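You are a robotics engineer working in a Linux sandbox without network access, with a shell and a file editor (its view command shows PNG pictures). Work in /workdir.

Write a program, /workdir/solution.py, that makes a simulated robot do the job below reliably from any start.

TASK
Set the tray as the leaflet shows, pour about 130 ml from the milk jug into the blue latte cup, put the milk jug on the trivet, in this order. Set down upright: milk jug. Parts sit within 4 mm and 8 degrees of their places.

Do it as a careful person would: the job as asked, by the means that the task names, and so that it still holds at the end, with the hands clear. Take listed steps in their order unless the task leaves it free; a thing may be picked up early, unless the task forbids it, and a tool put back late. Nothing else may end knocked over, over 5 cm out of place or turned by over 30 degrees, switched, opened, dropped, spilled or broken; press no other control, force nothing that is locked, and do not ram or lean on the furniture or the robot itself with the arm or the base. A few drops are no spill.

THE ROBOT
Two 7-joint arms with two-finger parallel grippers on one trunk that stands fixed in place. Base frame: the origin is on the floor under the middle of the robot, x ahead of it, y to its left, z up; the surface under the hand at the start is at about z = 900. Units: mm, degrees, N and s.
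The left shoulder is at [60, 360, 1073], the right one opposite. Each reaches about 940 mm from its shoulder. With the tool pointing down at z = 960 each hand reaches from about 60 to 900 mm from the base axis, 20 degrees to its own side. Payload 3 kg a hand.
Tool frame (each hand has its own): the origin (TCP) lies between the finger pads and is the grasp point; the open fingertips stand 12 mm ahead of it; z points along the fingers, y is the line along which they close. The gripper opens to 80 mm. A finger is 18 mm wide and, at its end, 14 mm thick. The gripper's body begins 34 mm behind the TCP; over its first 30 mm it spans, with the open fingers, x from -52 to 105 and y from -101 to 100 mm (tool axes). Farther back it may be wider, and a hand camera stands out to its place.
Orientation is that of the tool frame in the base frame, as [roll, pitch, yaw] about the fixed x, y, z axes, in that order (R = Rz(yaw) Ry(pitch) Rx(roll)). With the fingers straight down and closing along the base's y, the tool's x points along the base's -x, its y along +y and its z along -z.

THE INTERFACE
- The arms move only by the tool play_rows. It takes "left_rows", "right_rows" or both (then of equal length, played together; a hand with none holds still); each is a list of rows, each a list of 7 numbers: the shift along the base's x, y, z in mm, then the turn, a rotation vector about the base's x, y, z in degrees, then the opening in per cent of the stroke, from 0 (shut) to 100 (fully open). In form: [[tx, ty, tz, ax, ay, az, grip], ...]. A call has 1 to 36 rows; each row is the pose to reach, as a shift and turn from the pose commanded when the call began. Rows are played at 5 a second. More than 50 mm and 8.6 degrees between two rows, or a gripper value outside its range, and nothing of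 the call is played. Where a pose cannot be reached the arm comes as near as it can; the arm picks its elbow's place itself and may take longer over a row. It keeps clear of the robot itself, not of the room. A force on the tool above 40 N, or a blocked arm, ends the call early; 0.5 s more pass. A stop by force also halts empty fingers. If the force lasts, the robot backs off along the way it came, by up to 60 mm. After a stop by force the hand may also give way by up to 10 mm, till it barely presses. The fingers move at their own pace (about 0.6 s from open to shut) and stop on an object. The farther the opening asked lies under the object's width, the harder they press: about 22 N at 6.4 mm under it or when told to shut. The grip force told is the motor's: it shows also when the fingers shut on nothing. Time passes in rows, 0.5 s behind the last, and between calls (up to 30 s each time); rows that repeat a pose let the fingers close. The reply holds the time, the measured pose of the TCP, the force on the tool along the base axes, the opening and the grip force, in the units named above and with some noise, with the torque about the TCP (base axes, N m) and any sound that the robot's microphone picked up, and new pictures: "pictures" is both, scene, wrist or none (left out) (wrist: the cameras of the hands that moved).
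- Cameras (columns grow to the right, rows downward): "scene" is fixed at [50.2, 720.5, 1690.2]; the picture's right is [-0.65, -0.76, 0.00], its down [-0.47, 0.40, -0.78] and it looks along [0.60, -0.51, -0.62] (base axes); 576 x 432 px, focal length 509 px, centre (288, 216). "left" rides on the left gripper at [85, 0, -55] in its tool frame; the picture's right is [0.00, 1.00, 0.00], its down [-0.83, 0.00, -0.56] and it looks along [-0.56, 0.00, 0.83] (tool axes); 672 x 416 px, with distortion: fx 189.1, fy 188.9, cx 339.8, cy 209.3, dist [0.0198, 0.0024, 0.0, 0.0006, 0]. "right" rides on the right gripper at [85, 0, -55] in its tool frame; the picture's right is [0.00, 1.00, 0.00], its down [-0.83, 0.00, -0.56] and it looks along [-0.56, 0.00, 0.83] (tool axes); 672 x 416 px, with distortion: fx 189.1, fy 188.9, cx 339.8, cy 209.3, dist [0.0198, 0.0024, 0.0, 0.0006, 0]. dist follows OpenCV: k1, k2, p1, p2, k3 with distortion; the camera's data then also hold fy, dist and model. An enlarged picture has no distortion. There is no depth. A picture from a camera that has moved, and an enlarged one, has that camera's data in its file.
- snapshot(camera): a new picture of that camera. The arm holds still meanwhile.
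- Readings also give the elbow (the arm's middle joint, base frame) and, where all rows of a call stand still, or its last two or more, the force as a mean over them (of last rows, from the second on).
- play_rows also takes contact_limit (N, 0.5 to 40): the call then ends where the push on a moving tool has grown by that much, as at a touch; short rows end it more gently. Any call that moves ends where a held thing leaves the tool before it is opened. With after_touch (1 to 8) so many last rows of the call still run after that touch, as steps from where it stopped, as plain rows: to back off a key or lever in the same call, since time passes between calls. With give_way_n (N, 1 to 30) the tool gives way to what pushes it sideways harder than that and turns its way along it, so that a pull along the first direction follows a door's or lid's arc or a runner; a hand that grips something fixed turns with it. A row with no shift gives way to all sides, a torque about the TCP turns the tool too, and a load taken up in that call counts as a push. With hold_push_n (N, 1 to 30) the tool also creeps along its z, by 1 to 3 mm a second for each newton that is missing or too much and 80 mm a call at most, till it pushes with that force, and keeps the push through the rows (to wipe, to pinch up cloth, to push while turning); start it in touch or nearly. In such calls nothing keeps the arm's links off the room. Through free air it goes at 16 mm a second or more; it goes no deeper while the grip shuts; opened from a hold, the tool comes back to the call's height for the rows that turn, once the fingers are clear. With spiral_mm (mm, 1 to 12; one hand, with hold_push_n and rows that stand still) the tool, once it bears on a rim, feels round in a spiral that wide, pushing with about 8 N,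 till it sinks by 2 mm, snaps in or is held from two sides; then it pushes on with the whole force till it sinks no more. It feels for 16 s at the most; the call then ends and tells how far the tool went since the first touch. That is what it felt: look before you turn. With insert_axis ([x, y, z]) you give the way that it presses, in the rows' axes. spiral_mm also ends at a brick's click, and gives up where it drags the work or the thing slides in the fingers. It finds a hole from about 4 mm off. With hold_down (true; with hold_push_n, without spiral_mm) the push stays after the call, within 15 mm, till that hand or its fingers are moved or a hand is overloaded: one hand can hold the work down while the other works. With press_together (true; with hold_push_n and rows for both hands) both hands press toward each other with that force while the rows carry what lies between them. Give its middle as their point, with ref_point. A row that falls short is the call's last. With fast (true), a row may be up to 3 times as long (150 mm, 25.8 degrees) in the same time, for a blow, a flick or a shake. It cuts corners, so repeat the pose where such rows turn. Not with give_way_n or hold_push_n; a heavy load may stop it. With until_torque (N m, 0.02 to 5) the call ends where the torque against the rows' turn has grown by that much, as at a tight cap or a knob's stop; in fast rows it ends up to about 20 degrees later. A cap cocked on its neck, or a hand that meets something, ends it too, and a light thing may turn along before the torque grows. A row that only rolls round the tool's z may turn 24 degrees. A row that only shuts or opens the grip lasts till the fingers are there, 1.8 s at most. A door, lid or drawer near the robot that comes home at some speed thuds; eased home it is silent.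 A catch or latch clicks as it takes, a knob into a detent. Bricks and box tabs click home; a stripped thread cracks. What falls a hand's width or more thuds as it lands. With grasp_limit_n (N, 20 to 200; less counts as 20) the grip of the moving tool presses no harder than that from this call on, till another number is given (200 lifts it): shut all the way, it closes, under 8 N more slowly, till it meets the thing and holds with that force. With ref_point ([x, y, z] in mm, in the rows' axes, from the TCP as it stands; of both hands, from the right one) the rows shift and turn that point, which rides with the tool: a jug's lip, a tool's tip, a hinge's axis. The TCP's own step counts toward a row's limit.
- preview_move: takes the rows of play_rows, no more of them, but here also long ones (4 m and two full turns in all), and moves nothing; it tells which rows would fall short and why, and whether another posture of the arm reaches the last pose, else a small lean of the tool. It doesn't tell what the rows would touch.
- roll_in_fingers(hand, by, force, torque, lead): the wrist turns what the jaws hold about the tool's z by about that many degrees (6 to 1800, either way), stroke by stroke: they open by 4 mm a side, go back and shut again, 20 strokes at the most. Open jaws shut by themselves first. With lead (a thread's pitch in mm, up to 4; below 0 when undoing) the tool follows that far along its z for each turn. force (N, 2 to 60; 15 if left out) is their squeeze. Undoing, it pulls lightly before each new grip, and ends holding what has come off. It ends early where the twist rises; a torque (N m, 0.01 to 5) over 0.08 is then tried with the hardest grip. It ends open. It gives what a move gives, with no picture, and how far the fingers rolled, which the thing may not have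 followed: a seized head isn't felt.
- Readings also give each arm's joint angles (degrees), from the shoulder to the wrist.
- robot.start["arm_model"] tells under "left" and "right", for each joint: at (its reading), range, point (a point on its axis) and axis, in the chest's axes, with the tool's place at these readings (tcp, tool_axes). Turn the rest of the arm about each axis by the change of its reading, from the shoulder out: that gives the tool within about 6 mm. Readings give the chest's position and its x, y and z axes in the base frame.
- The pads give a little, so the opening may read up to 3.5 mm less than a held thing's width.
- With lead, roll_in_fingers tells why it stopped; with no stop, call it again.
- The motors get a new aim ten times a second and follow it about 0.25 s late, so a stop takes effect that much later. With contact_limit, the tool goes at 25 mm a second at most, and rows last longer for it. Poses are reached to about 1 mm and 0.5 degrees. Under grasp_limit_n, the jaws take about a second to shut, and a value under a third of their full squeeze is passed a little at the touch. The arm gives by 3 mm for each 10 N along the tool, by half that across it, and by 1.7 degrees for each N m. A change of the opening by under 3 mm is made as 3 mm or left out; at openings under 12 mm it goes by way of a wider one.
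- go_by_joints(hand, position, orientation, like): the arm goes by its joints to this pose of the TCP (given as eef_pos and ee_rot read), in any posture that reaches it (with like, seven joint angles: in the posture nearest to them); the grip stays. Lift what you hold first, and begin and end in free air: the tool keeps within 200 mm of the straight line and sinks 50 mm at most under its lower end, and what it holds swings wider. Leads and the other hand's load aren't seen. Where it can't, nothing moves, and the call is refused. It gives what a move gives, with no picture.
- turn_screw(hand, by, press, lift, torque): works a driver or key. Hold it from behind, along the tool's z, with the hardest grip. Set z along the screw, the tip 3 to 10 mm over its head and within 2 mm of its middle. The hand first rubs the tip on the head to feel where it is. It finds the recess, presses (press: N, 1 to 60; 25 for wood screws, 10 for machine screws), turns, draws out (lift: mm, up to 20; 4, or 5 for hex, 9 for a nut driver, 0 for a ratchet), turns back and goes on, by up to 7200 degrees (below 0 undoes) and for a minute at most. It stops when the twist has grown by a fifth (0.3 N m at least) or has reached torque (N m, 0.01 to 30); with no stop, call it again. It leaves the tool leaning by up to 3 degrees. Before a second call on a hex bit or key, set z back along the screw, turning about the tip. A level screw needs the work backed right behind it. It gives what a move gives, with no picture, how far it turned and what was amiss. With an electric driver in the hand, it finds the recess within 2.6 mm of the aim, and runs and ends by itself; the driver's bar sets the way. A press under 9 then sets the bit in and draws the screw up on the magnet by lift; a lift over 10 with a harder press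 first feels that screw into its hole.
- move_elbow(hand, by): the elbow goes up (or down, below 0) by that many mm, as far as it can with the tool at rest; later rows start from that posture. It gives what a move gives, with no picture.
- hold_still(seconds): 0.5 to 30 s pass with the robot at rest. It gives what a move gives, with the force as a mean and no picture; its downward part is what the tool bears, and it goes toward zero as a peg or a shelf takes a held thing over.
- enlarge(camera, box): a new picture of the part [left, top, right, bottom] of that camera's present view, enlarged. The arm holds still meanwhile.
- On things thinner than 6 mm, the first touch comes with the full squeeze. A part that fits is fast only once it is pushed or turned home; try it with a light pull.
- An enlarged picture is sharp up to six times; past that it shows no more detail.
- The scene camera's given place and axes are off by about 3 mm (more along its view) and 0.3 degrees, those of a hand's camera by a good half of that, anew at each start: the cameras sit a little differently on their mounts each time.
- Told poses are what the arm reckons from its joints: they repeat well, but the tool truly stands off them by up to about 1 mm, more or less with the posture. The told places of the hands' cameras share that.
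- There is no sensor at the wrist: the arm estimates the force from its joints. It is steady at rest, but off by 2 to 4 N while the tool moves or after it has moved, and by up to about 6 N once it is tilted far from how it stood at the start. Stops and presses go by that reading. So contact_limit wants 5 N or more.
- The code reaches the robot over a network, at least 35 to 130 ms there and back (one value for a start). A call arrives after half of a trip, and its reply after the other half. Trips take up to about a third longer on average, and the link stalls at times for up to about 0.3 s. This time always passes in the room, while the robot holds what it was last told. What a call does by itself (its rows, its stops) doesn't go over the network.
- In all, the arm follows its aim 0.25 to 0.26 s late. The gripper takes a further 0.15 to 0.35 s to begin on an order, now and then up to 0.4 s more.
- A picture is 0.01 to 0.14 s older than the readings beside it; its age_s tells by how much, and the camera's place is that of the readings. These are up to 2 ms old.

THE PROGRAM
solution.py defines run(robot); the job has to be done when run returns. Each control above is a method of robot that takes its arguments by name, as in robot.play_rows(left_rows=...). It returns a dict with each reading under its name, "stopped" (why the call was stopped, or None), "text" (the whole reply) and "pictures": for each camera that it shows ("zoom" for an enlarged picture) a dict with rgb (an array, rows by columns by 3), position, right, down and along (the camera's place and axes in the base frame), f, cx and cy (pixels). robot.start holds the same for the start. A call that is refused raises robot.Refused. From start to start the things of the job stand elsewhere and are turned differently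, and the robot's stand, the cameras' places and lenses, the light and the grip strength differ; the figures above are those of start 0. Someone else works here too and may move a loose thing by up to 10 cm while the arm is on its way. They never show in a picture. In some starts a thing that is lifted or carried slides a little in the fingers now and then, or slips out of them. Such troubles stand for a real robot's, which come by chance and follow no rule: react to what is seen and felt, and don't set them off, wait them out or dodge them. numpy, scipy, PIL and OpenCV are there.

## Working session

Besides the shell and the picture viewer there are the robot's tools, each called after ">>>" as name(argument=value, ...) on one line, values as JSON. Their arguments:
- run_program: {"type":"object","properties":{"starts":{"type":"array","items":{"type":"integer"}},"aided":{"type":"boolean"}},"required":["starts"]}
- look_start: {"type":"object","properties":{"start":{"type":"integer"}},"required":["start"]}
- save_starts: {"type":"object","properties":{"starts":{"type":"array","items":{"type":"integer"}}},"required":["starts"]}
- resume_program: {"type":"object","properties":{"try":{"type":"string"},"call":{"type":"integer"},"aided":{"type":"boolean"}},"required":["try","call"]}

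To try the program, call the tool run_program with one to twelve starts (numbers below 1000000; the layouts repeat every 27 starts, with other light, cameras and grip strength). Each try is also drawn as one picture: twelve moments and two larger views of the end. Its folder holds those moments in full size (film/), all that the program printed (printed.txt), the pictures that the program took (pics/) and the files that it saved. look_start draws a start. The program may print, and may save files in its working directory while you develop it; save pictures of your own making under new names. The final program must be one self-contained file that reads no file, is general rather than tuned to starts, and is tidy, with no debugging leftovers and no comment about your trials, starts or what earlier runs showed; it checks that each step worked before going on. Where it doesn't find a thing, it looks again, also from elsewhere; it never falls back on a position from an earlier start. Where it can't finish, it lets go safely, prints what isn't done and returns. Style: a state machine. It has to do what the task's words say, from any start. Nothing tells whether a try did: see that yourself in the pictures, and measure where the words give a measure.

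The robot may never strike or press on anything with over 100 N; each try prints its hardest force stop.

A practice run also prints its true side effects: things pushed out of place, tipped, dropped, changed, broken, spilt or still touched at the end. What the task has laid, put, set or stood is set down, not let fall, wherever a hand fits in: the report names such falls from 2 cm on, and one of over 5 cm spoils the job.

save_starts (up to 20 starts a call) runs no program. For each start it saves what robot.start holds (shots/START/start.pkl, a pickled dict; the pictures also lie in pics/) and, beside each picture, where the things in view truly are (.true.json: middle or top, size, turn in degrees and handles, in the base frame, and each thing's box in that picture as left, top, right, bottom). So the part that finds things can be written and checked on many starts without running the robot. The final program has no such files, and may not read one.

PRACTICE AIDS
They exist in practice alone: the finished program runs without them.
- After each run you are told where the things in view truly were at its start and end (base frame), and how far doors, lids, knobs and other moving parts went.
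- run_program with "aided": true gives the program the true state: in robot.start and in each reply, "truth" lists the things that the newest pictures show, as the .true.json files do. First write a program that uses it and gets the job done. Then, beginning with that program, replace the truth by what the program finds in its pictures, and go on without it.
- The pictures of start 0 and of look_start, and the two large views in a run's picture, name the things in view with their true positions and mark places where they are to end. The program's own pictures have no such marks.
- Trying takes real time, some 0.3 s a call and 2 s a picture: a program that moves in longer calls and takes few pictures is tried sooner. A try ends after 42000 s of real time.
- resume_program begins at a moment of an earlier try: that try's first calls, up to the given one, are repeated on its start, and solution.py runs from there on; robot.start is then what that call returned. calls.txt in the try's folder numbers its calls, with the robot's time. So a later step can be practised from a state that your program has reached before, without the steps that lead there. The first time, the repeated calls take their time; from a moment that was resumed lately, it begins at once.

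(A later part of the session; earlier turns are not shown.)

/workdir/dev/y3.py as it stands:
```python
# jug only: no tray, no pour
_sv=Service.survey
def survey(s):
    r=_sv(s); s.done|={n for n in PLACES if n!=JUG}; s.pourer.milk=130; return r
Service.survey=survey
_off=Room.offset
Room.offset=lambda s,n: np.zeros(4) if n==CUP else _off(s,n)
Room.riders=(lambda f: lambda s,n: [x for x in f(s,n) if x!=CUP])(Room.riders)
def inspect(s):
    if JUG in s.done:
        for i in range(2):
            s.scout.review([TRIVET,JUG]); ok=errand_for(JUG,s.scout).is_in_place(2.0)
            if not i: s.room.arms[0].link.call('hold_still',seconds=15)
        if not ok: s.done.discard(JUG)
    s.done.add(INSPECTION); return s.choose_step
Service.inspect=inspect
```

```bash
cd /workdir && cat src/80_pour.py src/90_service.py; cat dev/y0.py
```

```text
# ---------------------------------------------------------------- pouring

MILK = 130.0
SPOUT = vec(-57.5, 0, 108)
WATCH_FROM = [(-20, 200, 330), (-90, 220, 300), (30, 150, 380)]


def cup_radius(height):
    return 35.1 + 0.176 * height


def cup_volume(height):
    """Millilitres up to that height, from an arbitrary mark."""
    return np.pi * cup_radius(height) ** 3 / (3 * 0.176) / 1000


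def drink_level(view, cup, blinds, highest):
    """The height in the cup at which the drink meets the dark wall, and how clearly that shows."""
    heights, ring = np.arange(12, highest, 0.25), oval(1.0)[:-1:2]

    def rings(outward):
        flat = (cup_radius(heights) + outward)[:, None, None] * ring
        return np.concatenate([flat, np.broadcast_to(heights[:, None, None], flat.shape[:2] + (1,))], -1)

    points, eye = rings(0), apply(inverse(cup), view.eye[None])[0]
    at_rim = points + (eye - points) * (65 - points[..., 2:]) / (eye[2] - points[..., 2:])
    seen = (length(at_rim[..., :2]) < 44) & view.shows(apply(cup, points), blinds)
    inner, outer = [view.colours(view.project(apply(cup, rings(outward))), 0.7) for outward in (-0.6, 0.6)]
    step = (inner[..., 0] - outer[..., 0]) / (inner[..., 0] + outer[..., 0] + 0.15)
    clearness = (step * seen).sum(1) / np.maximum(seen.sum(1), 16)
    peak = np.argmax(clearness)
    weights = np.maximum(clearness - 0.7 * clearness[peak], 0) * (np.abs(heights - heights[peak]) < 2.5) + 1e-12
    return np.average(heights, weights=weights), clearness[peak]


def pouring(cup, heading, tilt):
    """Poses of the jug, tilted toward the heading with its spout low over the cup.

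    It swings round to that heading while it is still dry, which spares the wrist at both ends of the tilt.
    """
    heading = heading + np.interp(tilt, (0, 40), (18, 0))
    forward = np.interp(tilt, (0, 20, 40, 55), (-56, -31, -17, -15))
    height = np.interp(tilt, (0, 20, 40, 55, 75), (140, 127, 105, 90, 86))
    return frame(place_of(cup)) @ rz(heading) @ shift(forward, 0, height) @ rz(180) @ ry(-tilt) @ frame(-SPOUT)


class Pourer:
    """Pours with the right hand while the left hand's camera watches the drink rise."""

    FLOW = 9.0          # ml a second
    PER_DEGREE = 9.5    # ml that the jug gives for each degree
    LAG = 0.7           # seconds that the milk runs on after a picture, if the jug goes back at once
    DRY_TILT, FULL_TILT = 34.0, 77.0

    def __init__(self, scout):
        self.scout, self.room = scout, scout.room
        self.watcher, self.arm = scout.arms
        self.espresso = self.level = None
        self.milk, self.tilt, self.heading, self.posts = 0.0, self.DRY_TILT, 0.0, 0

    @property
    def is_done(self):
        return self.milk > 0.92 * MILK

    def post_watcher(self):
        cup = place_of(self.room.pose(CUP))
        eye, self.posts = cup + WATCH_FROM[self.posts % len(WATCH_FROM)], self.posts + 1
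        if not self.scout.post(self.watcher, eye, square(cup + 50 * UP, 60)):
            raise Trouble("there is no place to watch the cup from")

    def measure(self, find_cup=False):
        """Reads how much milk is in the cup. Returns the time of the reading."""
        views = self.scout.close_ups(CUP, self.room.pose(CUP), [self.watcher])
        if not views or find_cup and not self.scout.track(CUP, [self.watcher], views):
            raise Lost(CUP)
        highest = 62 if find_cup else min(self.level + 9, 62)
        level, clearness = drink_level(views[0], self.room.pose(CUP), self.scout.blinds(CUP), highest)
        if clearness < (0.08 if find_cup else 0.04):
            raise Trouble("the drink's level doesn't show")
        self.level, self.espresso = level, self.espresso or level
        self.milk = max(cup_volume(level) - cup_volume(self.espresso), 0)
        return self.arm.link.readings["time_s"]

    def tools(self, tilts, heading=None):
        heading = self.heading if heading is None else heading
        return pouring(self.room.pose(CUP), heading, vec(tilts)) @ inverse(self.arm.in_hand)

    def cost(self, heading):
        """What it takes to pour toward that heading. The last degrees of the tilt may be out of reach, at a price."""
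        arm, solids, tilts = self.arm, self.room.solids([JUG, CUP]), np.arange(0, 73, 4)
        path = self.tools(tilts, heading)
        cost, joints = arm.kinematics.rate(arm.joints, path[:1], arm.in_hand)
        stance = Stance(arm.kinematics, joints[0], path[0], arm.opening, JUG, arm.in_hand)
        if clearance(solids, apply(path, stance.skin)).min() < 0:
            return np.inf
        history = stance.along(path)[0]
        strain = np.minimum(arm.kinematics.strain(history), np.where(tilts > 60, 4, np.inf))
        return cost[0] + strain.max() + strain.mean() + stance.crowding(path, history, solids)

    def come_up(self):
        """Brings the jug beside the cup and tilts it as far as it stays dry."""
        self.measure(find_cup=True)
        headings = np.arange(-40.0, 30, 5)
        for self.heading in headings[cheapest(vec([self.cost(heading) for heading in headings]), 3)]:
            if self.room.move(self.arm, self.tools([0]), 0.45):
                return
        raise Trouble("there is no way to pour")

    def pour(self):
        """Tilts on so that the milk runs evenly, and back just before there is enough."""
        arm = self.arm
        self.tilt = max(self.DRY_TILT, self.tilt - 10)
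        try:
            arm.follow(self.tools(np.linspace(0, self.tilt, 12)), 0.4)
            then, flow, hold = self.measure(find_cup=True), 0.0, 0.0
            while self.tilt < self.FULL_TILT:
                before, step = self.milk, min(1.3 * flow / self.PER_DEGREE + 0.2 * (self.FLOW - flow), 2.0)
                self.tilt += max(step, 0)
                if arm.play(self.tools([self.tilt - max(step, 0) / 2, self.tilt])):
                    raise Stopped("the pouring arm was stopped")
                now = self.measure()
                flow, cycle, then = (flow + 2 * max(self.milk - before, 0) / (now - then)) / 3, now - then, now
                hold = (MILK - self.milk) / max(flow, 2) - self.LAG
                if hold < cycle:
                    break
            onward = np.arange(np.clip(round(5 * hold), 0, 8) + 1) * 0.2 * flow / self.PER_DEGREE
            arm.play(self.tools(self.tilt + np.concatenate([onward[1:], onward[-1] - (6, 13, 19, 23)])))
        finally:
            tilt = tilt_of(self.room.pose(JUG))
            arm.follow(self.tools(np.linspace(tilt, 0, 12)), 0.45)
        self.measure(find_cup=True)
# ---------------------------------------------------------------- the job

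SURVEY, INSPECTION = "survey", "inspection"
PATIENCE = 6


class Service:
    """The job as a state machine: each state is a method that returns the next state."""

    def __init__(self, robot):
        link = Link(robot)
        self.room = Room([Arm(link, side) for side in ("left", "right")])
        self.scout = Scout(self.room)
        self.pourer = Pourer(self.scout)
        self.step, self.errand = SURVEY, None
        self.done, self.given_up, self.lost = set(), set(), []
        self.setbacks = dict.fromkeys([SURVEY, INSPECTION, TRIVET, *PLACES], 0)
        self.bumped = self.stuck = False

    def run(self):
        state = self.choose_step
        while state:
            try:
                state = state()
            except (Trouble, ArithmeticError, LookupError, ValueError) as trouble:
                state = self.take_setback(trouble)
        self.report()

    def choose_step(self):
        """The first step that is neither done nor given up. The tray is inspected before the pour and at the end."""
        self.errand = None
        steps = [SURVEY, *[name for name in PLACES if name != JUG], TRIVET, JUG]
        steps.insert(len(steps) - (JUG not in self.done), INSPECTION)
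        self.step = next((step for step in steps if step not in self.done | self.given_up), None)
        if self.step is None or SURVEY in self.given_up:
            return self.finish
        if self.step not in PLACES:
            return {SURVEY: self.survey, TRIVET: self.look_for_crumbs, INSPECTION: self.inspect}[self.step]
        needed = CUP if self.step == JUG else PLACES[self.step][0]
        if needed in PLACES and self.room.offset(needed)[0] > 12:
            self.given_up.add(self.step)
            return self.choose_step
        must_turn = self.step == JUG and not JugErrand.is_ready(self.room, not self.pourer.is_done)
        self.errand = JugTurning(self.scout) if must_turn else errand_for(self.step, self.scout)
        return self.plan

    def survey(self):
        self.scout.survey()
        self.done.add(SURVEY)
        return self.choose_step

    def look_for_crumbs(self):
        self.scout.review([TRIVET])
        crumbs = None if self.room.riders(TRIVET) else self.scout.crumbs()
        if crumbs is None:
            self.done.add(TRIVET)
            return self.choose_step
        self.errand = TrivetSliding(self.scout, crumbs)
        return self.plan

    def plan(self):
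        if not self.errand.plan(self.setbacks[self.step]):
            for arm in self.room.arms:
                self.room.park(arm)
            if not self.errand.plan(self.setbacks[self.step]):
                self.lost.append(self.step)
                raise Trouble(f"there is no way to take the {self.step}")
        return self.approach

    def must_pour(self):
        return isinstance(self.errand, JugErrand) and not self.pourer.is_done

    def is_loaded(self):
        return any(arm.held for arm in self.room.arms)

    def approach(self):
        if self.must_pour():
            self.pourer.post_watcher()
        else:
            self.errand.make_room()
        self.errand.approach()
        return self.take

    def take(self):
        self.errand.take()
        return self.pour if self.must_pour() else self.carry

    def pour(self):
        self.pourer.come_up()
        self.errand.make_sure()
        self.pourer.pour()
        if not self.pourer.is_done:
            raise Trouble(f"only {self.pourer.milk:.0f} ml are in the cup")
        self.errand.make_room()
        self.errand.make_sure()
        return self.carry

    def carry(self):
        self.errand.carry()
        return self.set_down

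    def set_down(self):
        self.errand.set_down()
        return self.check

    def check(self):
        if not self.errand.check():
            raise Trouble(f"the {self.step} doesn't sit right")
        if not isinstance(self.errand, JugTurning):
            self.done.add(self.step)
            self.done.discard(INSPECTION)
        return self.choose_step

    def inspect(self):
        """Looks over what has been placed; what has since left its place is to be done again."""
        placed = [name for name in PLACES if name in self.done]
        self.scout.review([TRAY] + [name for name in placed if name != JUG])
        if JUG in placed:
            self.scout.review([TRIVET, JUG])
        self.done -= {name for name in placed if not errand_for(name, self.scout).is_in_place(2.0)}
        self.done.add(INSPECTION)
        return self.choose_step

    def take_setback(self, trouble):
        print(f"{self.step or 'end'}: {trouble}")
        if self.step is None:
            return None
        self.setbacks[self.step] += 1
        self.bumped |= isinstance(trouble, Stopped)
        self.stuck |= isinstance(trouble, Stuck)
        if isinstance(trouble, Lost):
            self.lost.append(trouble.name)
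        if isinstance(trouble, Moved) and trouble.name == TRIVET:
            self.done.discard(TRIVET)
        return self.recover if self.setbacks[self.step] < 2 * PATIENCE else self.finish

    def recover(self):
        """Gets the hand into a safe state: clear of the things, or with its load securely held."""
        errand, worn_out = self.errand, self.setbacks[self.step] >= PATIENCE
        needs_hand = self.step == JUG and TRIVET not in self.done | self.given_up
        if errand and errand.arm:
            if errand.arm.held and not errand.holds():
                self.lost.append(errand.name)
                self.bumped = False
            elif errand.arm.held and not (worn_out or needs_hand or errand.engaged):
                return self.search
            elif errand.arm.held:
                errand.put_back()
                self.lost.append(errand.name)
            errand.release(self.room.pose(errand.name))
        if worn_out:
            self.given_up.add(self.step)
            self.lost.clear()
        return self.search

    def search(self):
        """Frees an arm that is stuck and finds again what is missing; after a bump, looks everything over."""
        if self.stuck:
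            self.stuck = False
            self.room.untangle()
        if self.bumped and SURVEY in self.done:
            self.bumped = False
            for name in [name for name in self.room.poses if not self.room.holder(name)]:
                self.scout.review([name])
        if self.lost and self.is_loaded():
            self.errand.withdraw()
        while self.lost:
            self.scout.find_again(self.lost[0])
            self.lost = [name for name in self.lost if name != self.lost[0]]
        if not self.is_loaded():
            return self.choose_step
        if self.must_pour():
            self.pourer.post_watcher()
            return self.pour
        self.errand.make_room()
        return self.carry

    def finish(self):
        self.step = None
        if self.is_loaded():
            self.errand.put_back()
        for arm in self.room.arms:
            self.room.park(arm)
        for arm in self.room.arms:
            self.room.move(arm, [arm.home])

    def report(self):
        undone = [f"the {name} is not in its place" for name in PLACES if name not in self.done]
        if not self.pourer.is_done:
            undone.append("the milk is not poured")
        print("Not done: " + "; ".join(undone) if undone else f"Done, with {self.pourer.milk:.0f} ml of milk.")


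def run(robot):
    Service(robot).run()
# dev overlay: logs pictures, truth and errors to files; the logic stays unaided
import pickle,time,traceback
np.set_printoptions(precision=1,suppress=True,linewidth=200)
SIZE_Z={TRAY:16,TRIVET:8,SAUCER:21,BISCUIT_DISH:22,SUGAR_DISH:19,BISCUIT:19,SUGAR:16,SPOON:8,CUP:65,JUG:110}
OFFX={CUP:17.5,JUG:9}
SHORT={TRAY:'tray',TRIVET:'trivet',SAUCER:'saucer',BISCUIT_DISH:'green',SUGAR_DISH:'blue',BISCUIT:'biscuit',SUGAR:'lump',SPOON:'spoon',CUP:'cup',JUG:'jug',MACHINE:'machine'}
class D: log=[]; T={}; n=0; tag=''; lines=[]; link=None; job=None; scores=[]; states=[]; trace=[]
def say(*a): D.lines.append(f"{D.n:3d} {D.link.readings['time_s']:6.1f} "+' '.join(str(x) for x in a))
_call=Link.call
def _note(r):
    tr=r.get('truth')
    for t in (tr['things'] if isinstance(tr,dict) else tr or []):
        old=D.T.get(t['name']); D.T[t['name']]=t
        if old and t['name'] in SHORT and D.job and not D.job.room.holder(t['name']) and not (D.job.errand and D.job.errand.name==t['name'] and D.job.errand.lifted is not None) and length(vec(old['centre'])-t['centre'])>2.5: say('  TRUTH MOVED',SHORT[t['name']],old['centre'],t['centre'],'yaw',old['yaw'],t['yaw'],'tilt',t['tilt'])
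def call(s,name,**a):
    D.link=s; r=_call(s,name,**a); D.n+=1; _note(r)
    D.trace.append(dict(n=D.n,name=name,args={k:(v[-1],len(v)) if k.endswith('_rows') else v for k,v in a.items()},state={k:v for k,v in s.readings.items() if k not in('pictures','truth','text','arm_model')},T={k:(t['centre'],t['yaw'],t['tilt']) for k,t in D.T.items() if k in SHORT},text=r.get('text','')[-300:] if r.get('stopped') or name=='move_elbow' else ''))
    if r.get('stopped'): say('  stopped:',r['stopped'])
    if name=='enlarge':
        p=r['pictures']['zoom']; arm=[x for x in D.job.room.arms if x.side==a['camera']][0]
        D.log.append(dict(pic={**p,'rgb':None,'png':cv2.imencode('.png',p['rgb'])[1]},hand=a['camera'],tag=D.tag,truth=r.get('truth'),call=D.n,offset=arm.camera.offset,white=arm.camera.white,
            beliefs={n:D.job.room.pose(n) for n in D.job.room.poses},held=[x.held for x in D.job.room.arms],state={k:v for k,v in s.readings.items() if k not in('pictures','truth','text','arm_model')}))
    return r
Link.call=call
def err(name,P):
    t=D.T.get(name)
    if not t: return f'at {place_of(P)} tilt {tilt_of(P):.0f}'
    tt=t['tilt'] if name!=SUGAR else abs(wrapped(t['tilt'],90))
    return f"err {at(P,OFFX.get(name,0),0,SIZE_Z[name]/2)-vec(t['centre'])} tilt {tilt_of(P):.1f}/{tt:.0f}"+(f" yaw {wrapped(yaw_of(P)-t['yaw'],90 if name==SUGAR else 360):.1f}" if len(LOOKS[name].spins)>1 else '')
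_bf=best_fit
def best_fit(*a,**k):
    r=_bf(*a,**k); D.scores+=[r[1],r[2]]; return r
_track=Scout.track
def track(s,name,arms,views=None):
    D.tag='track '+SHORT[name]; D.scores=[]; b=s.room.pose(name); r=_track(s,name,arms,views); P=s.room.pose(name); h=s.room.holder(name)
    say(f'  #{len(D.log)-1} track',SHORT[name],''.join(a.side[0] for a in arms),r,'/'.join('%.2f'%x for x in D.scores),'moved %.1f'%length(place_of(P)-place_of(b)),err(name,P),f'held o={h.opening}' if h else ''); return r
Scout.track=track
_spot=Scout.spot; _cu=Scout.close_ups; _credit=Scout.credit; _search=search; _identify=identify
def spot(s,name,views,middle,half):
    global search,identify
    D.tag='spot '+SHORT[name]; t0=time.process_time(); txt=[]
    def good(P): t=D.T.get(name); return '' if not t else '*' if length(at(P,OFFX.get(name,0),0,SIZE_Z[name]/2)-vec(t['centre']))<6 else '!'
    def search(*a):
        global identify
        F=_search(*a); txt.extend('%.2f%s'%(m*s.credit(name,p),good(p)) for p,m in sorted(F,key=lambda f:-f[1]*s.credit(name,f[0]))[:4]); txt.append('|')
        def identify(*a): p,m=_identify(*a); txt.append('%.2f%s'%(m,good(p))); return p,m
        return F
    try: r=_spot(s,name,views,middle,half)
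    finally: search,identify=_search,_identify
    say(f'  #{len(D.log)-1} spot',SHORT[name],r,*txt,err(name,s.room.poses[name]) if r else '','cpu %.1f'%(time.process_time()-t0)); D.tag='tile'; return r
Scout.spot=spot
_sm=Scout.spot_machine
def sm(s,g):
    r=_sm(s,g); t=D.T.get('power button'); say('  machine',r,place_of(s.room.machine) if r else '',t and t['centre']); return r
Scout.spot_machine=sm
_cr=Scout.crumbs
def cr(s):
    r=_cr(s); say('  crumbs',r); return r
Scout.crumbs=cr
_dl=drink_level
def drink_level(*a):
    r=_dl(*a); p=D.job.pourer; say(f'  #{len(D.log)-1} level %.2f clear %.3f milk %.1f tilt %.1f'%(*r,cup_volume(r[0])-cup_volume(p.espresso or r[0]),tilt_of(D.job.room.pose(JUG))),'true tilt',D.T.get(JUG,{}).get('tilt'),'o',p.arm.opening); return r
_ip=Errand.is_in_place
def ip(s,l=1.0):
    r=_ip(s,l); txt=''
    if D.T:
        def tp(n): t=D.T[n]; return frame(t['centre'])@rz(t['yaw'])@shift(-OFFX.get(n,0),0,-SIZE_Z[n]/2)
        b,pl,per=PLACES[s.name]; G=frame(place_of(tp(b)))@rz(D.T[TRAY]['yaw'])@pl; E=inverse(G)@tp(s.name)
        txt=f"TRUE {place_of(E)} yaw {wrapped(yaw_of(E),per) if per else 0:.1f} tilt {D.T[s.name]['tilt']}"
    say('  placed',SHORT[s.name],r,s.room.offset(s.name),txt); return r
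Errand.is_in_place=ip
def wrap(n):
    f=getattr(Service,n)
    def g(s,*a):
        e=s.errand; arm=e and e.arm; D.tag=n
        if n=='take_setback': say('SETBACK',a[0],'' if isinstance(a[0],Trouble) else 'BUG '+''.join(traceback.format_exception(a[0])))
        elif n not in('plan','choose_step'): say(n,SHORT.get(s.step,s.step),*((arm.side,'o',arm.opening,'q',arm.joints.round().astype(int)) if arm else ()))
        if n=='approach': D.states.append((D.n,dict(poses=dict(s.room.poses),machine=s.room.machine,done=set(s.done),cams=[(a.camera.mount,a.camera.offset,a.camera.white) for a in s.room.arms])))
        return f(s,*a)
    setattr(Service,n,g)
for n in 'look_for_crumbs survey plan approach take pour carry set_down check inspect take_setback recover search finish'.split(): wrap(n)
def run(robot):
    _note(robot.start); D.job=job=Service(robot); D.link=job.room.arms[0].link; D.link.readings.setdefault('time_s',0)
    try: job.run()
    except Exception: say(traceback.format_exc()); raise
    finally:
        say('end cpu %.0f'%time.process_time()); open('dev.txt','w').write('\n'.join(D.lines)+'\n'); pickle.dump(D.log,open('log.pkl','wb')); pickle.dump(D.trace,open('trace.pkl','wb'))
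```

```bash
cd /workdir && cat src/50_fit.py; cat dev/tr.py dev/tj.py dev/ov.py dev/logs.py dev/ed.py; bash dev/build.sh y0.py y3.py
```

```text
# ---------------------------------------------------------------- fitting shapes to pictures

TOP, SIDE, INSIDE = (0, 1), (1, 0), (-1, 0)
CHANCE = 0.28   # the share of edges that any picture bears out

# A pose; the share of the edges in sight that the pictures bear out; and how far all its edges outdo chance.
Match = namedtuple("Match", "pose share evidence")


def edge(corners, z=0.0, faces=(TOP, SIDE), spacing=3.0, weight=1.0):
    """Points on a line through the corners, each with its direction, its two faces and its weight.

    A face is given by how far it looks out (to the right of the line) and up. An edge shows where one of its
    faces is turned to the eye.
    """
    corners = vec(corners)
    if corners.shape[1] == 2:
        corners = np.column_stack([corners, np.full(len(corners), z)])
    way = np.concatenate([[0], np.cumsum(length(np.diff(corners, axis=0)))])
    count = max(2, round(way[-1] / spacing))
    stops = (np.arange(count) + 0.5) * way[-1] / count
    before, points, after = [np.stack([np.interp(stops + d, way, c) for c in corners.T], -1) for d in (-0.3, 0, 0.3)]
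    along = unit(after - before)
    out = unit(np.cross(along, UP))
    normals = [np.broadcast_to(f if len(f) == 3 else f[0] * out + f[1] * UP, out.shape) for f in (faces[0], faces[-1])]
    return np.column_stack([points, along, *normals, np.full(count, weight)])


def oval(x, y=None, middle=(0, 0), span=(0, 360)):
    angle = np.radians(np.linspace(*span, 145))
    return middle + np.stack([x * np.cos(angle), (y or x) * np.sin(angle)], -1)


def oblong(x, y, radius=0.0, middle=(0, 0)):
    arcs = [oval(radius, middle=vec(sx * (x - radius), sy * (y - radius)) + middle, span=(90 * i, 90 * i + 90))
            for i, (sx, sy) in enumerate(((1, 1), (-1, 1), (-1, -1), (1, -1)))]
    return np.concatenate(arcs + [arcs[0][:1]])


class Look:
    """How a thing shows in pictures.

    It is fitted by its edges, or by the outline of a smooth bulk. It is first spotted by a round patch
    (x, z and radius) of some tint: ranges of lightness, redness and blueness, as logarithms against the counter.
    """

    def __init__(self, edges=(), bulk=None, patch=(0, 0, 0), tint=None, spins=(0,), lean=0):
        self.edges = np.concatenate(edges) if edges else None
        self.bulk, self.tint, self.spins, self.lean = bulk, tint, spins, lean
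        self.patch, self.radius = vec(patch[0], 0, patch[1]), patch[2]
        points = bulk if bulk is not None else self.edges[:, :3]
        self.middle = vec(0, 0, np.mean(points[:, 2]))
        self.size = length(points - self.middle).max()
        self.enough = 0.2 if self.size < 100 else 0.07
        self.least_weight = 0.55 * self.edges[:, -1].sum() if edges else 0.0
        self.freedom = vec(100, 100, 6 if self.size < 100 else 0.5, lean / 2 + 0.3, lean / 2 + 0.3, 30)

    def seen_from(self, poses, eye):
        """For each pose the edge points, their directions and their weights (none where hidden), in the room."""
        eyes = (eye - place_of(poses))[:, None] @ poses[:, :3, :3]
        if self.bulk is not None:
            ray = unit(eyes - self.middle)
            first = unit(np.cross(ray, (0.6, 0.8, 0)))
            circle = oval(1.0)[:-1:4]
            outward = circle[:, :1] * first + circle[:, 1:] * np.cross(ray, first)
            points = self.bulk[np.argmax(outward @ self.bulk.T, -1)]
            along, weights = np.cross(ray, outward), np.ones(points.shape[:2])
        else:
            points, along, one, other, weights = np.split(self.edges, (3, 6, 9, 12), 1)
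            rays = unit(eyes - points)
            facing = np.maximum((rays * one).sum(-1), (rays * other).sum(-1))
            weights = weights[:, 0] * np.clip(8 * facing, 0, 1)
        return apply(poses, points), along @ np.swapaxes(poses[:, :3, :3], 1, 2), weights

    def in_sight(self, pose, view, solids):
        """Whether a view would show enough of its edges."""
        points, _, weights = self.seen_from(pose[None], view.eye)
        return (weights * view.shows(points, solids)).sum() > self.enough * weights.sum()

    def likeness(self, colours):
        """How well each colour goes with the tint, from 0 to 1."""
        red, green, blue = np.moveaxis(np.log(colours + 0.025), -1, 0)
        tints = np.stack([(red + green + blue) / 3, red - green, blue - green], -1)
        low, high = vec(self.tint).T
        return np.exp(-0.5 * length((tints - np.clip(tints, low, high)) / (0.25, 0.05, 0.07)) ** 2)

    def tinted(self, poses, views, solids=()):
        """For each pose, how much of the patch has the right tint."""
        spread = np.concatenate([oval(part * self.radius)[:-1:18] for part in (0.3, 0.55, 0.75)])
        points = apply(poses, self.patch + np.column_stack([spread, np.zeros(len(spread))]))
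        seen = np.array([view.shows(points, solids) for view in views])
        alike = np.array([self.likeness(view.colours(view.project(points), 1.4)) for view in views])
        return (seen * alike).sum((0, 2)) / np.maximum(seen.sum((0, 2)), 4)


def spots(look, views, middle, half, solids=(), count=8):
    """The likeliest places of a thing's patch on a level square: well tinted, with edges all round."""
    step = look.radius / 5
    line = step * np.arange(-int(half / step) - 7, int(half / step) + 8)
    points = middle + np.stack([*np.meshgrid(line, line), np.zeros((len(line),) * 2)], -1)
    total, seen = np.zeros((2, len(line), len(line)))
    for view in views:
        colours = view.colours(view.project(points), 0.4 * step * np.median(view.scale(points)))
        shown = view.shows(points, solids).astype(np.float32)
        down, across = np.gradient(np.log(colours + 0.1), axis=(0, 1))
        ringed = 0.0
        for x, y in oval(1.0)[:-1:12]:
            change = length(x * across + y * down) ** 2
            clear = cv2.dilate(change / (change + 0.07 ** 2), np.ones((3, 3)))
            ringed += np.roll(clear, (-round(5 * y), -round(5 * x)), (0, 1)) / 12
        cover = cv2.blur(shown, (9, 9)) ** 2
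        total += cover * ringed ** 2 * np.sqrt(cv2.blur(look.likeness(colours) * shown, (7, 7)) + 1e-6)
        seen += cover
    merit = cv2.GaussianBlur(total / np.maximum(seen, 1), (0, 0), 1.0)[7:-7, 7:-7]
    peaks = np.argwhere((merit >= cv2.dilate(merit, np.ones((7, 7)))) & (merit > 0.15 * merit.max() + 0.002))
    peaks = peaks[np.argsort(-merit[tuple(peaks.T)])[:count]] + 7
    return points[tuple(peaks.T)]


def nearest_edges(view, pixels, normals, reach):
    """How far along each normal the picture has an edge, and how sure that is; the reach is in pixels."""
    step = max(reach / 2, 0.7)
    stops = step * np.arange(-7, 8, dtype=np.float32)
    pixels, normals = pixels[..., None, :].astype(np.float32), normals[..., None, :].astype(np.float32)
    colours = view.colours(pixels + normals * stops[:, None], 0.7 * step)
    change = (colours[..., 2:, :] - colours[..., :-2, :]) / (colours.mean(-2, keepdims=True) + 0.1)
    change = change + 1.5 * (change - change.mean(-1, keepdims=True))
    before, after = np.roll(change, 1, 1), np.roll(change, -1, 1)
    contrast = np.sqrt(squared((2 * change + before + after) / 4) / 3)
    clutter = np.minimum(squared(change - before), squared(change - after))[..., 1:-1] / 3
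    left, middle, right = contrast[..., :-2], contrast[..., 1:-1], contrast[..., 2:]
    peaks = (middle >= left) & (middle > right)
    bend = np.maximum(4 * middle - 2 * left - 2 * right, 1e-6)
    offsets = stops[2:-2] + step * np.clip((right - left) / bend, -0.5, 0.5)
    clear = middle ** 2 / (middle ** 2 + 0.04 ** 2 + (0.3 * contrast.max(-1, keepdims=True)) ** 2 + 2 * clutter)
    votes = peaks * clear * np.exp(-0.5 * (offsets / reach) ** 2)
    sharp = votes ** 2
    return (sharp * offsets).sum(-1) / (sharp.sum(-1) + 1e-9), votes.max(-1)


def fit(look, starts, views, reach, doubt, solids=(), drift=1.0, anchor=None):
    """Moves each start pose till the thing's edges lie on those in the views. Returns the matches, the best first.

    The reach (mm) is how far off a start may be, the doubt how freely it may shift (mm) and turn (degrees) away from
    the anchor, or else from itself. Each view may drift a little, as the cameras are not quite where they are told.
    """
    poses, count = np.array(starts), 6 + 3 * len(views)
    anchor = starts if anchor is None else anchor
    centres = at(poses, *look.middle)
    play = []
    for view in views:
        sideways = (0.3 + 0.002 * length(view.eye - centres.mean(0))) * view.scale(centres).mean()
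        play += [sideways, sideways, 0.25 / look.size]
    stiffness = 1 / np.concatenate([doubt[:3], np.radians(doubt[3:]), drift * vec(play) + 1e-6]) ** 2
    drifts = np.zeros((len(poses), len(views), 3))
    for radius in np.concatenate([np.geomspace(reach, 0.5, int(3 * np.log2(reach / 0.5)) + 2), [0.5, 0.5]]):
        centres = at(poses, *look.middle)
        moved = np.concatenate([centres - at(anchor, *look.middle), np.radians(turn_between(anchor, poses)),
                                drifts.reshape(len(poses), -1)], 1)
        matrix, pull = np.tile(np.diag(stiffness), (len(poses), 1, 1)), -stiffness * moved
        borne, shown, whole = np.zeros((3, len(poses)))
        for i, view in enumerate(views):
            points, along, weights = look.seen_from(poses, view.eye)
            whole += np.maximum(weights.sum(1), look.least_weight)
            weights = weights * view.shows(points, solids)
            pixels = view.project(points)
            normals = unit(view.project(points + 0.1 * along) - pixels)[..., ::-1] * (1, -1)
            spread = max(radius * np.median(view.scale(centres)), 1.2)
            outward = pixels - view.project(centres)[:, None]
            drifted = pixels + drifts[:, i, None, :2] + drifts[:, i, None, 2:] * outward
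            offsets, sure = nearest_edges(view, drifted, normals, spread)
            deeper = -(normals * (pixels - view.middle)).sum(-1, keepdims=True) / view.focal
            slope = view.scale(points)[..., None] * np.concatenate([normals, deeper], -1) @ view.camera[:3, :3].T
            rates = np.zeros(points.shape[:2] + (count,))
            rates[..., :3], rates[..., 3:6] = slope, np.cross(points - centres[:, None], slope)
            rates[..., 6 + 3 * i:8 + 3 * i], rates[..., 8 + 3 * i] = normals, (normals * outward).sum(-1)
            trusted = rates * (weights * sure * 40 / weights.shape[1] / spread ** 2)[..., None]
            matrix += np.swapaxes(trusted, 1, 2) @ rates
            pull += (trusted * offsets[..., None]).sum(1)
            borne, shown = borne + (weights * sure).sum(1), shown + weights.sum(1)
        change = np.linalg.solve(matrix, pull[..., None])[..., 0]
        poses = frame(change[:, :3]) @ about(centres, turn(np.degrees(change[:, 3:6]))) @ poses
        drifts += change[:, 6:].reshape(drifts.shape)
    shares = borne / np.maximum(shown, 1.75 * look.enough * whole + 1e-9)
    evidence = (borne - CHANCE * shown) / (whole + 1e-9)
    return [Match(poses[i], shares[i], evidence[i]) for i in np.argsort(-evidence)]


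def jitter(pose, look, millimetres, degrees=0.0, count=12):
    """The pose, and others close to it."""
    noise = np.random.default_rng(0).normal(size=(count, 6)) * np.minimum(np.arange(count), 1)[:, None]
    centre = at(pose, *look.middle)
    return frame(noise[:, :3] * millimetres) @ about(centre, turn(noise[:, 3:] * degrees)) @ pose


def best_fit(look, starts, views, reach, doubt, solids=(), drift=1.0, anchor=None):
    """The best match from these starts, polished."""
    rough = fit(look, starts, views, reach, doubt, solids, drift, anchor)[0].pose
    close = jitter(rough, look, np.minimum(doubt[:3] / 2, 1.3), np.minimum(doubt[3:] / 2, 1.5))
    return fit(look, close, views, 1.0, doubt, solids, drift, rough if anchor is None else anchor)[0]


def identify(look, starts, views, reach, solids):
    """The best fit of a thing that lies loose, and how much its edges and its tint speak for it."""
    pose, share, _ = best_fit(look, starts, views, reach, look.freedom, solids)
    return pose, share * min(1.0, 2.5 * look.tinted(pose[None], views, solids)[0])


def search(look, views, middle, half, solids=()):
    """Poses that the thing may have within the square, each with how well it shows."""
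    leans = np.concatenate([[(0, 0, 0)], level(oval(look.lean)[:-1:24], 0)]) if look.lean else np.zeros((1, 3))
    turns = (turn(leans)[:, None] @ rz(vec(look.spins))).reshape(-1, 4, 4)
    found = []
    for spot in spots(look, views, middle + look.patch * UP, half, solids):
        showing = [view for view in views if view.shows(spot, solids)]
        if showing:
            starts = frame(spot) @ turns @ frame(-look.patch)
            starts = fit(look, starts, showing, look.radius / 3, look.freedom, solids)[0].pose @ rz(vec(look.spins))
            found.append(identify(look, starts, showing, look.radius / 10 + 1, solids))
    return found


def face_up(pose):
    """The pose of the sugar cube, taken from the face that it most nearly stands on."""
    turns = frame(axes=Rotation.create_group("O").as_matrix())
    poses = pose @ shift(z=8) @ turns @ shift(z=-8)
    return poses[np.argmin(tilt_of(poses) + 0.01 * length(turn_between(pose, poses)))]
# tr.py RUN from to [thing]
import pickle,sys,numpy as np
T=pickle.load(open(f'/workdir/runs/{sys.argv[1]}/trace.pkl','rb'))
for t in T:
    if int(sys.argv[2])<=t['n']<=int(sys.argv[3]) and t['name']!='enlarge':
        a=t['args']; h='left' if 'left_rows' in a or a.get('hand')=='left' else 'right'; s=t['state']; r=a.get(h+'_rows')
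        th=[f"{k[:12]} {v}" for k,v in t['T'].items() if len(sys.argv)>4 and k.endswith(sys.argv[4])]
        print(t['n'],'%.1f'%s['time_s'],h[0],(f"x{r[1]} g{r[0][6]*.8:.0f}" if r else t['name']),'T' if 'contact_limit' in a else '',s[h+'_eef_pos'],'F',s[h+'_contact_force'],'o',s[h+'_opening'],'gf',s[h+'_grip_force'],*(['q',np.round(s[h+'_joint angles']).astype(int)] if len(sys.argv)<5 else th),t['text'][-150:])
# tj.py RUN from to : jug and trivet truth by call
import pickle,sys,numpy as np
T=pickle.load(open(f'/workdir/runs/{sys.argv[1]}/trace.pkl','rb')); last=None
for t in T:
    if int(sys.argv[2])<=t['n']<=int(sys.argv[3]):
        s=t['state']; j,v=t['T']['milk jug'],t['T']['trivet']; a=np.radians(j[1]); ax=np.array(j[0][:2])-9*np.array([np.cos(a),np.sin(a)])
        if (j,v)!=last or 'right_rows' in t['args']: print(t['n'],'%.1f'%s['time_s'],'R' if 'right_rows' in t['args'] else ' ',np.round(s['right_eef_pos']).astype(int),'Fz',s['right_contact_force'][2],'o',s['right_opening'],'jug',ax.round().astype(int),int(j[0][2]),int(j[1]),j[2],'tri',*map(int,v[0]),int(v[1]),v[2],'off',(ax-v[0][:2]).round())
        last=(j,v)
# ov.py RUN thing idx... : truth (red) and later belief (green) on the pictures
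from b2 import *
L=load(sys.argv[1]); n=NAME[sys.argv[2]]; ims=[]; lab=[]
for i in map(int,sys.argv[3:]):
    e=L[i]; T={}
    for f in L[:i+1]: T.update(things(f))
    j=i+1
    while j<len(L)-1 and L[j]['call']==L[j-1]['call']+1 and L[j]['hand']!=e['hand'] and L[j]['tag']==e['tag']: j+=1
    B=L[min(j,len(L)-1)]['beliefs'].get(n)
    ims.append(overlay(view_of(e),LOOKS[n],[true_pose(T[n])]+([B] if B is not None else []),solids=blinds_of(e,n))); lab.append(f"{i} {e['hand']} {e['tag']}")
sheet(ims,min(len(ims),4),w=440,labels=lab)
import pickle,cv2,numpy as np,sys
def load(run):
    L=pickle.load(open(f'/workdir/runs/{run}/log.pkl','rb'))
    for e in L:
        p=e['pic']
        if p and p.get('rgb') is None: p['rgb']=cv2.imdecode(p['png'],1)
    return L
def sheet(imgs,cols,w=448,out='/workdir/tmp/a.png',labels=None):
    ims=[]
    for i,im in enumerate(imgs):
        im=np.clip(im,0,255).astype(np.uint8)
        if im.ndim==2: im=np.dstack([im]*3)
        im=cv2.resize(im,(w,round(w*imgs[0].shape[0]/imgs[0].shape[1])),interpolation=cv2.INTER_AREA if im.shape[1]>w else cv2.INTER_LINEAR).copy()
        if labels: cv2.putText(im,str(labels[i]),(3,13),0,0.45,(255,255,0),1)
        ims.append(im)
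    while len(ims)%cols: ims.append(0*ims[0])
    cv2.imwrite(out,np.vstack([np.hstack(ims[i:i+cols]) for i in range(0,len(ims),cols)])[...,::-1])
if __name__=='__main__':
    L=load(sys.argv[1]); idx=[int(a) for a in sys.argv[3:]]
    if not idx: print([(i,e['hand'][0],e['tag']) for i,e in enumerate(L)])
    else: sheet([L[i]['pic']['rgb'] for i in idx],int(sys.argv[2]),w=min(672,1800//int(sys.argv[2])),labels=[f"{i} {L[i]['hand']} {L[i]['tag']}" for i in idx])
def sub(f,a,b,n=1):
    f='/workdir/'+f; s=open(f).read(); assert s.count(a)>=1,('missing',f,a)
    if n==1: assert s.count(a)==1,('several',f,a,s.count(a))
    open(f,'w').write(s.replace(a,b))
```

>>> run_program(starts=[3,20,22], aided=true)

```text
start 3: the program ran to its end; ended at 216 s after 135 calls; force stops 0; side effects: none; picture: runs/025_start3/film.png
truly, at the start (base frame, mm): serving board middle [485.0, 225.0, 908.0], turned -92.0 degrees; latte saucer middle [560.0, -66.0, 920.0], turned -90.0 degrees; blue latte cup middle [666.0, 290.0, 932.0], turned 104.0 degrees; biscuit dish middle [596.0, -301.0, 918.0], turned -113.0 degrees; sugar dish middle [652.0, -205.0, 915.0], turned -84.0 degrees; almond biscuit middle [466.0, -304.0, 915.0], turned -118.0 degrees; sugar lump middle [461.0, -206.0, 918.0], turned 119.0 degrees; latte spoon middle [440.0, -97.0, 923.0], turned -90.0 degrees; milk jug middle [666.0, 127.0, 955.0], turned -113.0 degrees; trivet middle [747.0, -74.0, 904.0], turned -46.0 degrees; dose dial middle [793.0, 281.0, 1176.0], turned to 60.0 degrees (shut 0.0, open 60.0); power button middle [802.0, 324.0, 1192.0], slid to -0.0 (shut 0.0, open 2.0); program button middle [799.0, 236.0, 1180.0], slid to -0.0 (shut 0.0, open 2.0); grind button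 middle [796.0, 324.0, 1168.0], slid to -0.0 (shut 0.0, open 2.0); one-cup button middle [799.0, 205.0, 1180.0], slid to -0.0 (shut 0.0, open 2.0); two-cup button middle [799.0, 174.0, 1180.0], slid to -0.0 (shut 0.0, open 2.0)
truly, at the end (base frame, mm): serving board middle [485.0, 225.0, 908.0], turned -92.0 degrees; latte saucer middle [560.0, -66.0, 920.0], turned -90.0 degrees; blue latte cup middle [666.0, 290.0, 932.0], turned 104.0 degrees; biscuit dish middle [596.0, -301.0, 918.0], turned -113.0 degrees; sugar dish middle [652.0, -205.0, 915.0], turned -84.0 degrees; almond biscuit middle [466.0, -304.0, 915.0], turned -118.0 degrees; sugar lump middle [461.0, -206.0, 918.0], turned 119.0 degrees; latte spoon middle [440.0, -97.0, 923.0], turned -90.0 degrees; milk jug middle [714.0, -35.0, 963.0], turned -171.0 degrees; trivet middle [726.0, -33.0, 904.0], turned -42.0 degrees; dose dial middle [793.0, 281.0, 1176.0], turned to 60.0 degrees (shut 0.0, open 60.0); power button middle [802.0, 324.0, 1192.0], slid to -0.0 (shut 0.0, open 2.0); grind button middle [796.0, 324.0, 1168.0], slid to -0.0 (shut 0.0, open 2.0); program button middle [799.0, 236.0, 1180.0], slid to -0.0 (shut 0.0, open 2.0); one-cup button middle [799.0, 205.0, 1180.0], slid to -0.0 (shut 0.0, open 2.0); two-cup button middle [799.0, 174.0, 1180.0], slid to -0.0 (shut 0.0, open 2.0)
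truly, parts that move: dose dial turns from 0 (shut) to 60 (open) degrees: 60 at the start, 60 to 60 on the way, 60 at the end; power button slides from 0 (shut) to 2 (open) mm: -0 at the start, -0 to -0 on the way, -0 at the end; program button slides from 0 (shut) to 2 (open) mm: -0 at the start, -0 to -0 on the way, -0 at the end; grind button slides from 0 (shut) to 2 (open) mm: -0 at the start, -0 to -0 on the way, -0 at the end; one-cup button slides from 0 (shut) to 2 (open) mm: -0 at the start, -0 to -0 on the way, -0 at the end; two-cup button slides from 0 (shut) to 2 (open) mm: -0 at the start, -0 to -0 on the way, -0 at the end; steam wand turns from 0 (shut) to 45 (open) degrees: -0 at the start, -0 to -0 on the way, -0 at the end; steam dial turns from 0 (shut) to 60 (open) degrees: 0 at the start, 0 to 0 on the way, 0 at the end
Done, with 130 ml of milk.

start 20: the program ran to its end; ended at 278 s after 149 calls; force stops 0; side effects: none; picture: runs/025_start20/film.png
truly, at the start (base frame, mm): serving board middle [600.0, 172.0, 908.0], turned -91.0 degrees; latte saucer middle [681.0, -119.0, 920.0], turned -88.0 degrees; blue latte cup middle [776.0, 234.0, 932.0], turned 110.0 degrees; biscuit dish middle [609.0, -334.0, 921.0], turned 85.0 degrees; sugar dish middle [754.0, -236.0, 919.0], turned -22.0 degrees; almond biscuit middle [695.0, -357.0, 915.0], turned 131.0 degrees; sugar lump middle [563.0, -263.0, 918.0], turned -70.0 degrees; latte spoon middle [563.0, -156.0, 923.0], turned -88.0 degrees; milk jug middle [765.0, 86.0, 955.0], turned -118.0 degrees; trivet middle [897.0, -123.0, 904.0], turned -156.0 degrees; crockery board middle [646.0, -193.0, 909.0], turned -88.0 degrees; dose dial middle [893.0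, 231.0, 1176.0], turned to 60.0 degrees (shut 0.0, open 60.0); program button middle [899.0, 186.0, 1180.0], slid to -0.0 (shut 0.0, open 2.0); power button middle [902.0, 274.0, 1192.0], slid to -0.0 (shut 0.0, open 2.0); one-cup button middle [899.0, 155.0, 1180.0], slid to -0.0 (shut 0.0, open 2.0); grind button middle [896.0, 274.0, 1168.0], slid to -0.0 (shut 0.0, open 2.0)
truly, at the end (base frame, mm): serving board middle [600.0, 172.0, 908.0], turned -91.0 degrees; latte saucer middle [681.0, -119.0, 920.0], turned -88.0 degrees; blue latte cup middle [776.0, 234.0, 932.0], turned 110.0 degrees; biscuit dish middle [609.0, -334.0, 921.0], turned 85.0 degrees; sugar dish middle [754.0, -236.0, 919.0], turned -22.0 degrees; almond biscuit middle [695.0, -357.0, 915.0], turned 131.0 degrees; sugar lump middle [563.0, -263.0, 918.0], turned -70.0 degrees; latte spoon middle [563.0, -156.0, 923.0], turned -88.0 degrees; milk jug middle [899.0, -77.0, 963.0], turned 169.0 degrees; trivet middle [908.0, -79.0, 904.0], turned -156.0 degrees; crockery board middle [646.0, -193.0, 909.0], turned -88.0 degrees; dose dial middle [893.0, 231.0, 1176.0], turned to 60.0 degrees (shut 0.0, open 60.0); program button middle [899.0, 186.0, 1180.0], slid to -0.0 (shut 0.0, open 2.0); power button middle [902.0, 274.0, 1192.0], slid to -0.0 (shut 0.0, open 2.0); one-cup button middle [899.0, 155.0, 1180.0], slid to -0.0 (shut 0.0, open 2.0); grind button middle [896.0, 274.0, 1168.0], slid to -0.0 (shut 0.0, open 2.0)
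truly, parts that move: dose dial turns from 0 (shut) to 60 (open) degrees: 60 at the start, 60 to 60 on the way, 60 at the end; program button slides from 0 (shut) to 2 (open) mm: -0 at the start, -0 to -0 on the way, -0 at the end; power button slides from 0 (shut) to 2 (open) mm: -0 at the start, -0 to -0 on the way, -0 at the end; one-cup button slides from 0 (shut) to 2 (open) mm: -0 at the start, -0 to -0 on the way, -0 at the end; grind button slides from 0 (shut) to 2 (open) mm: -0 at the start, -0 to -0 on the way, -0 at the end; two-cup button slides from 0 (shut) to 2 (open) mm: -0 at the start, -0 to -0 on the way, -0 at the end; steam wand turns from 0 (shut) to 45 (open) degrees: -0 at the start, -0 to -0 on the way, -0 at the end; steam dial turns from 0 (shut) to 60 (open) degrees: 0 at the start, 0 to 0 on the way, 0 at the end
Done, with 130 ml of milk.

start 22: the program ran to its end; ended at 225 s after 132 calls; force stops 0; side effects: none; picture: runs/025_start22/film.png
truly, at the start (base frame, mm): serving board middle [505.0, 160.0, 908.0], turned -90.0 degrees; latte saucer middle [592.0, -92.0, 920.0], turned 93.0 degrees; blue latte cup middle [676.0, 234.0, 932.0], turned 110.0 degrees; biscuit dish middle [429.0, -259.0, 921.0], turned 5.0 degrees; sugar dish middle [572.0, -251.0, 919.0], turned 105.0 degrees; almond biscuit middle [516.0, -315.0, 920.0], turned 3.0 degrees; sugar lump middle [539.0, -198.0, 918.0], turned -32.0 degrees; latte spoon middle [443.0, -154.0, 923.0], turned -90.0 degrees; milk jug middle [665.0, 86.0, 955.0], turned -118.0 degrees; trivet middle [765.0, -124.0, 904.0], turned -41.0 degrees; dose dial middle [793.0, 231.0, 1176.0], turned to 60.0 degrees (shut 0.0, open 60.0); power button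 middle [802.0, 274.0, 1192.0], slid to -0.0 (shut 0.0, open 2.0); grind button middle [796.0, 274.0, 1168.0], slid to -0.0 (shut 0.0, open 2.0); program button middle [799.0, 186.0, 1180.0], slid to -0.0 (shut 0.0, open 2.0); one-cup button middle [799.0, 155.0, 1180.0], slid to -0.0 (shut 0.0, open 2.0); two-cup button middle [799.0, 124.0, 1180.0], slid to -0.0 (shut 0.0, open 2.0)
truly, at the end (base frame, mm): serving board middle [505.0, 160.0, 908.0], turned -90.0 degrees; latte saucer middle [592.0, -92.0, 920.0], turned 93.0 degrees; blue latte cup middle [676.0, 234.0, 932.0], turned 110.0 degrees; biscuit dish middle [429.0, -259.0, 921.0], turned 5.0 degrees; sugar dish middle [572.0, -251.0, 919.0], turned 105.0 degrees; almond biscuit middle [516.0, -315.0, 920.0], turned 3.0 degrees; sugar lump middle [539.0, -198.0, 918.0], turned -32.0 degrees; latte spoon middle [443.0, -154.0, 923.0], turned -90.0 degrees; milk jug middle [749.0, -81.0, 963.0], turned -170.0 degrees; trivet middle [760.0, -79.0, 904.0], turned -34.0 degrees; dose dial middle [793.0, 231.0, 1176.0], turned to 60.0 degrees (shut 0.0, open 60.0); power button middle [802.0, 274.0, 1192.0], slid to -0.0 (shut 0.0, open 2.0); grind button middle [796.0, 274.0, 1168.0], slid to -0.0 (shut 0.0, open 2.0); program button middle [799.0, 186.0, 1180.0], slid to -0.0 (shut 0.0, open 2.0); one-cup button middle [799.0, 155.0, 1180.0], slid to -0.0 (shut 0.0, open 2.0); two-cup button middle [799.0, 124.0, 1180.0], slid to -0.0 (shut 0.0, open 2.0)
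truly, parts that move: dose dial turns from 0 (shut) to 60 (open) degrees: 60 at the start, 60 to 60 on the way, 60 at the end; power button slides from 0 (shut) to 2 (open) mm: -0 at the start, -0 to -0 on the way, -0 at the end; grind button slides from 0 (shut) to 2 (open) mm: -0 at the start, -0 to -0 on the way, -0 at the end; program button slides from 0 (shut) to 2 (open) mm: -0 at the start, -0 to -0 on the way, -0 at the end; one-cup button slides from 0 (shut) to 2 (open) mm: -0 at the start, -0 to -0 on the way, -0 at the end; two-cup button slides from 0 (shut) to 2 (open) mm: -0 at the start, -0 to -0 on the way, -0 at the end; steam wand turns from 0 (shut) to 45 (open) degrees: -0 at the start, -0 to -0 on the way, -0 at the end; steam dial turns from 0 (shut) to 60 (open) degrees: 0 at the start, 0 to 0 on the way, 0 at the end
Done, with 130 ml of milk.
```

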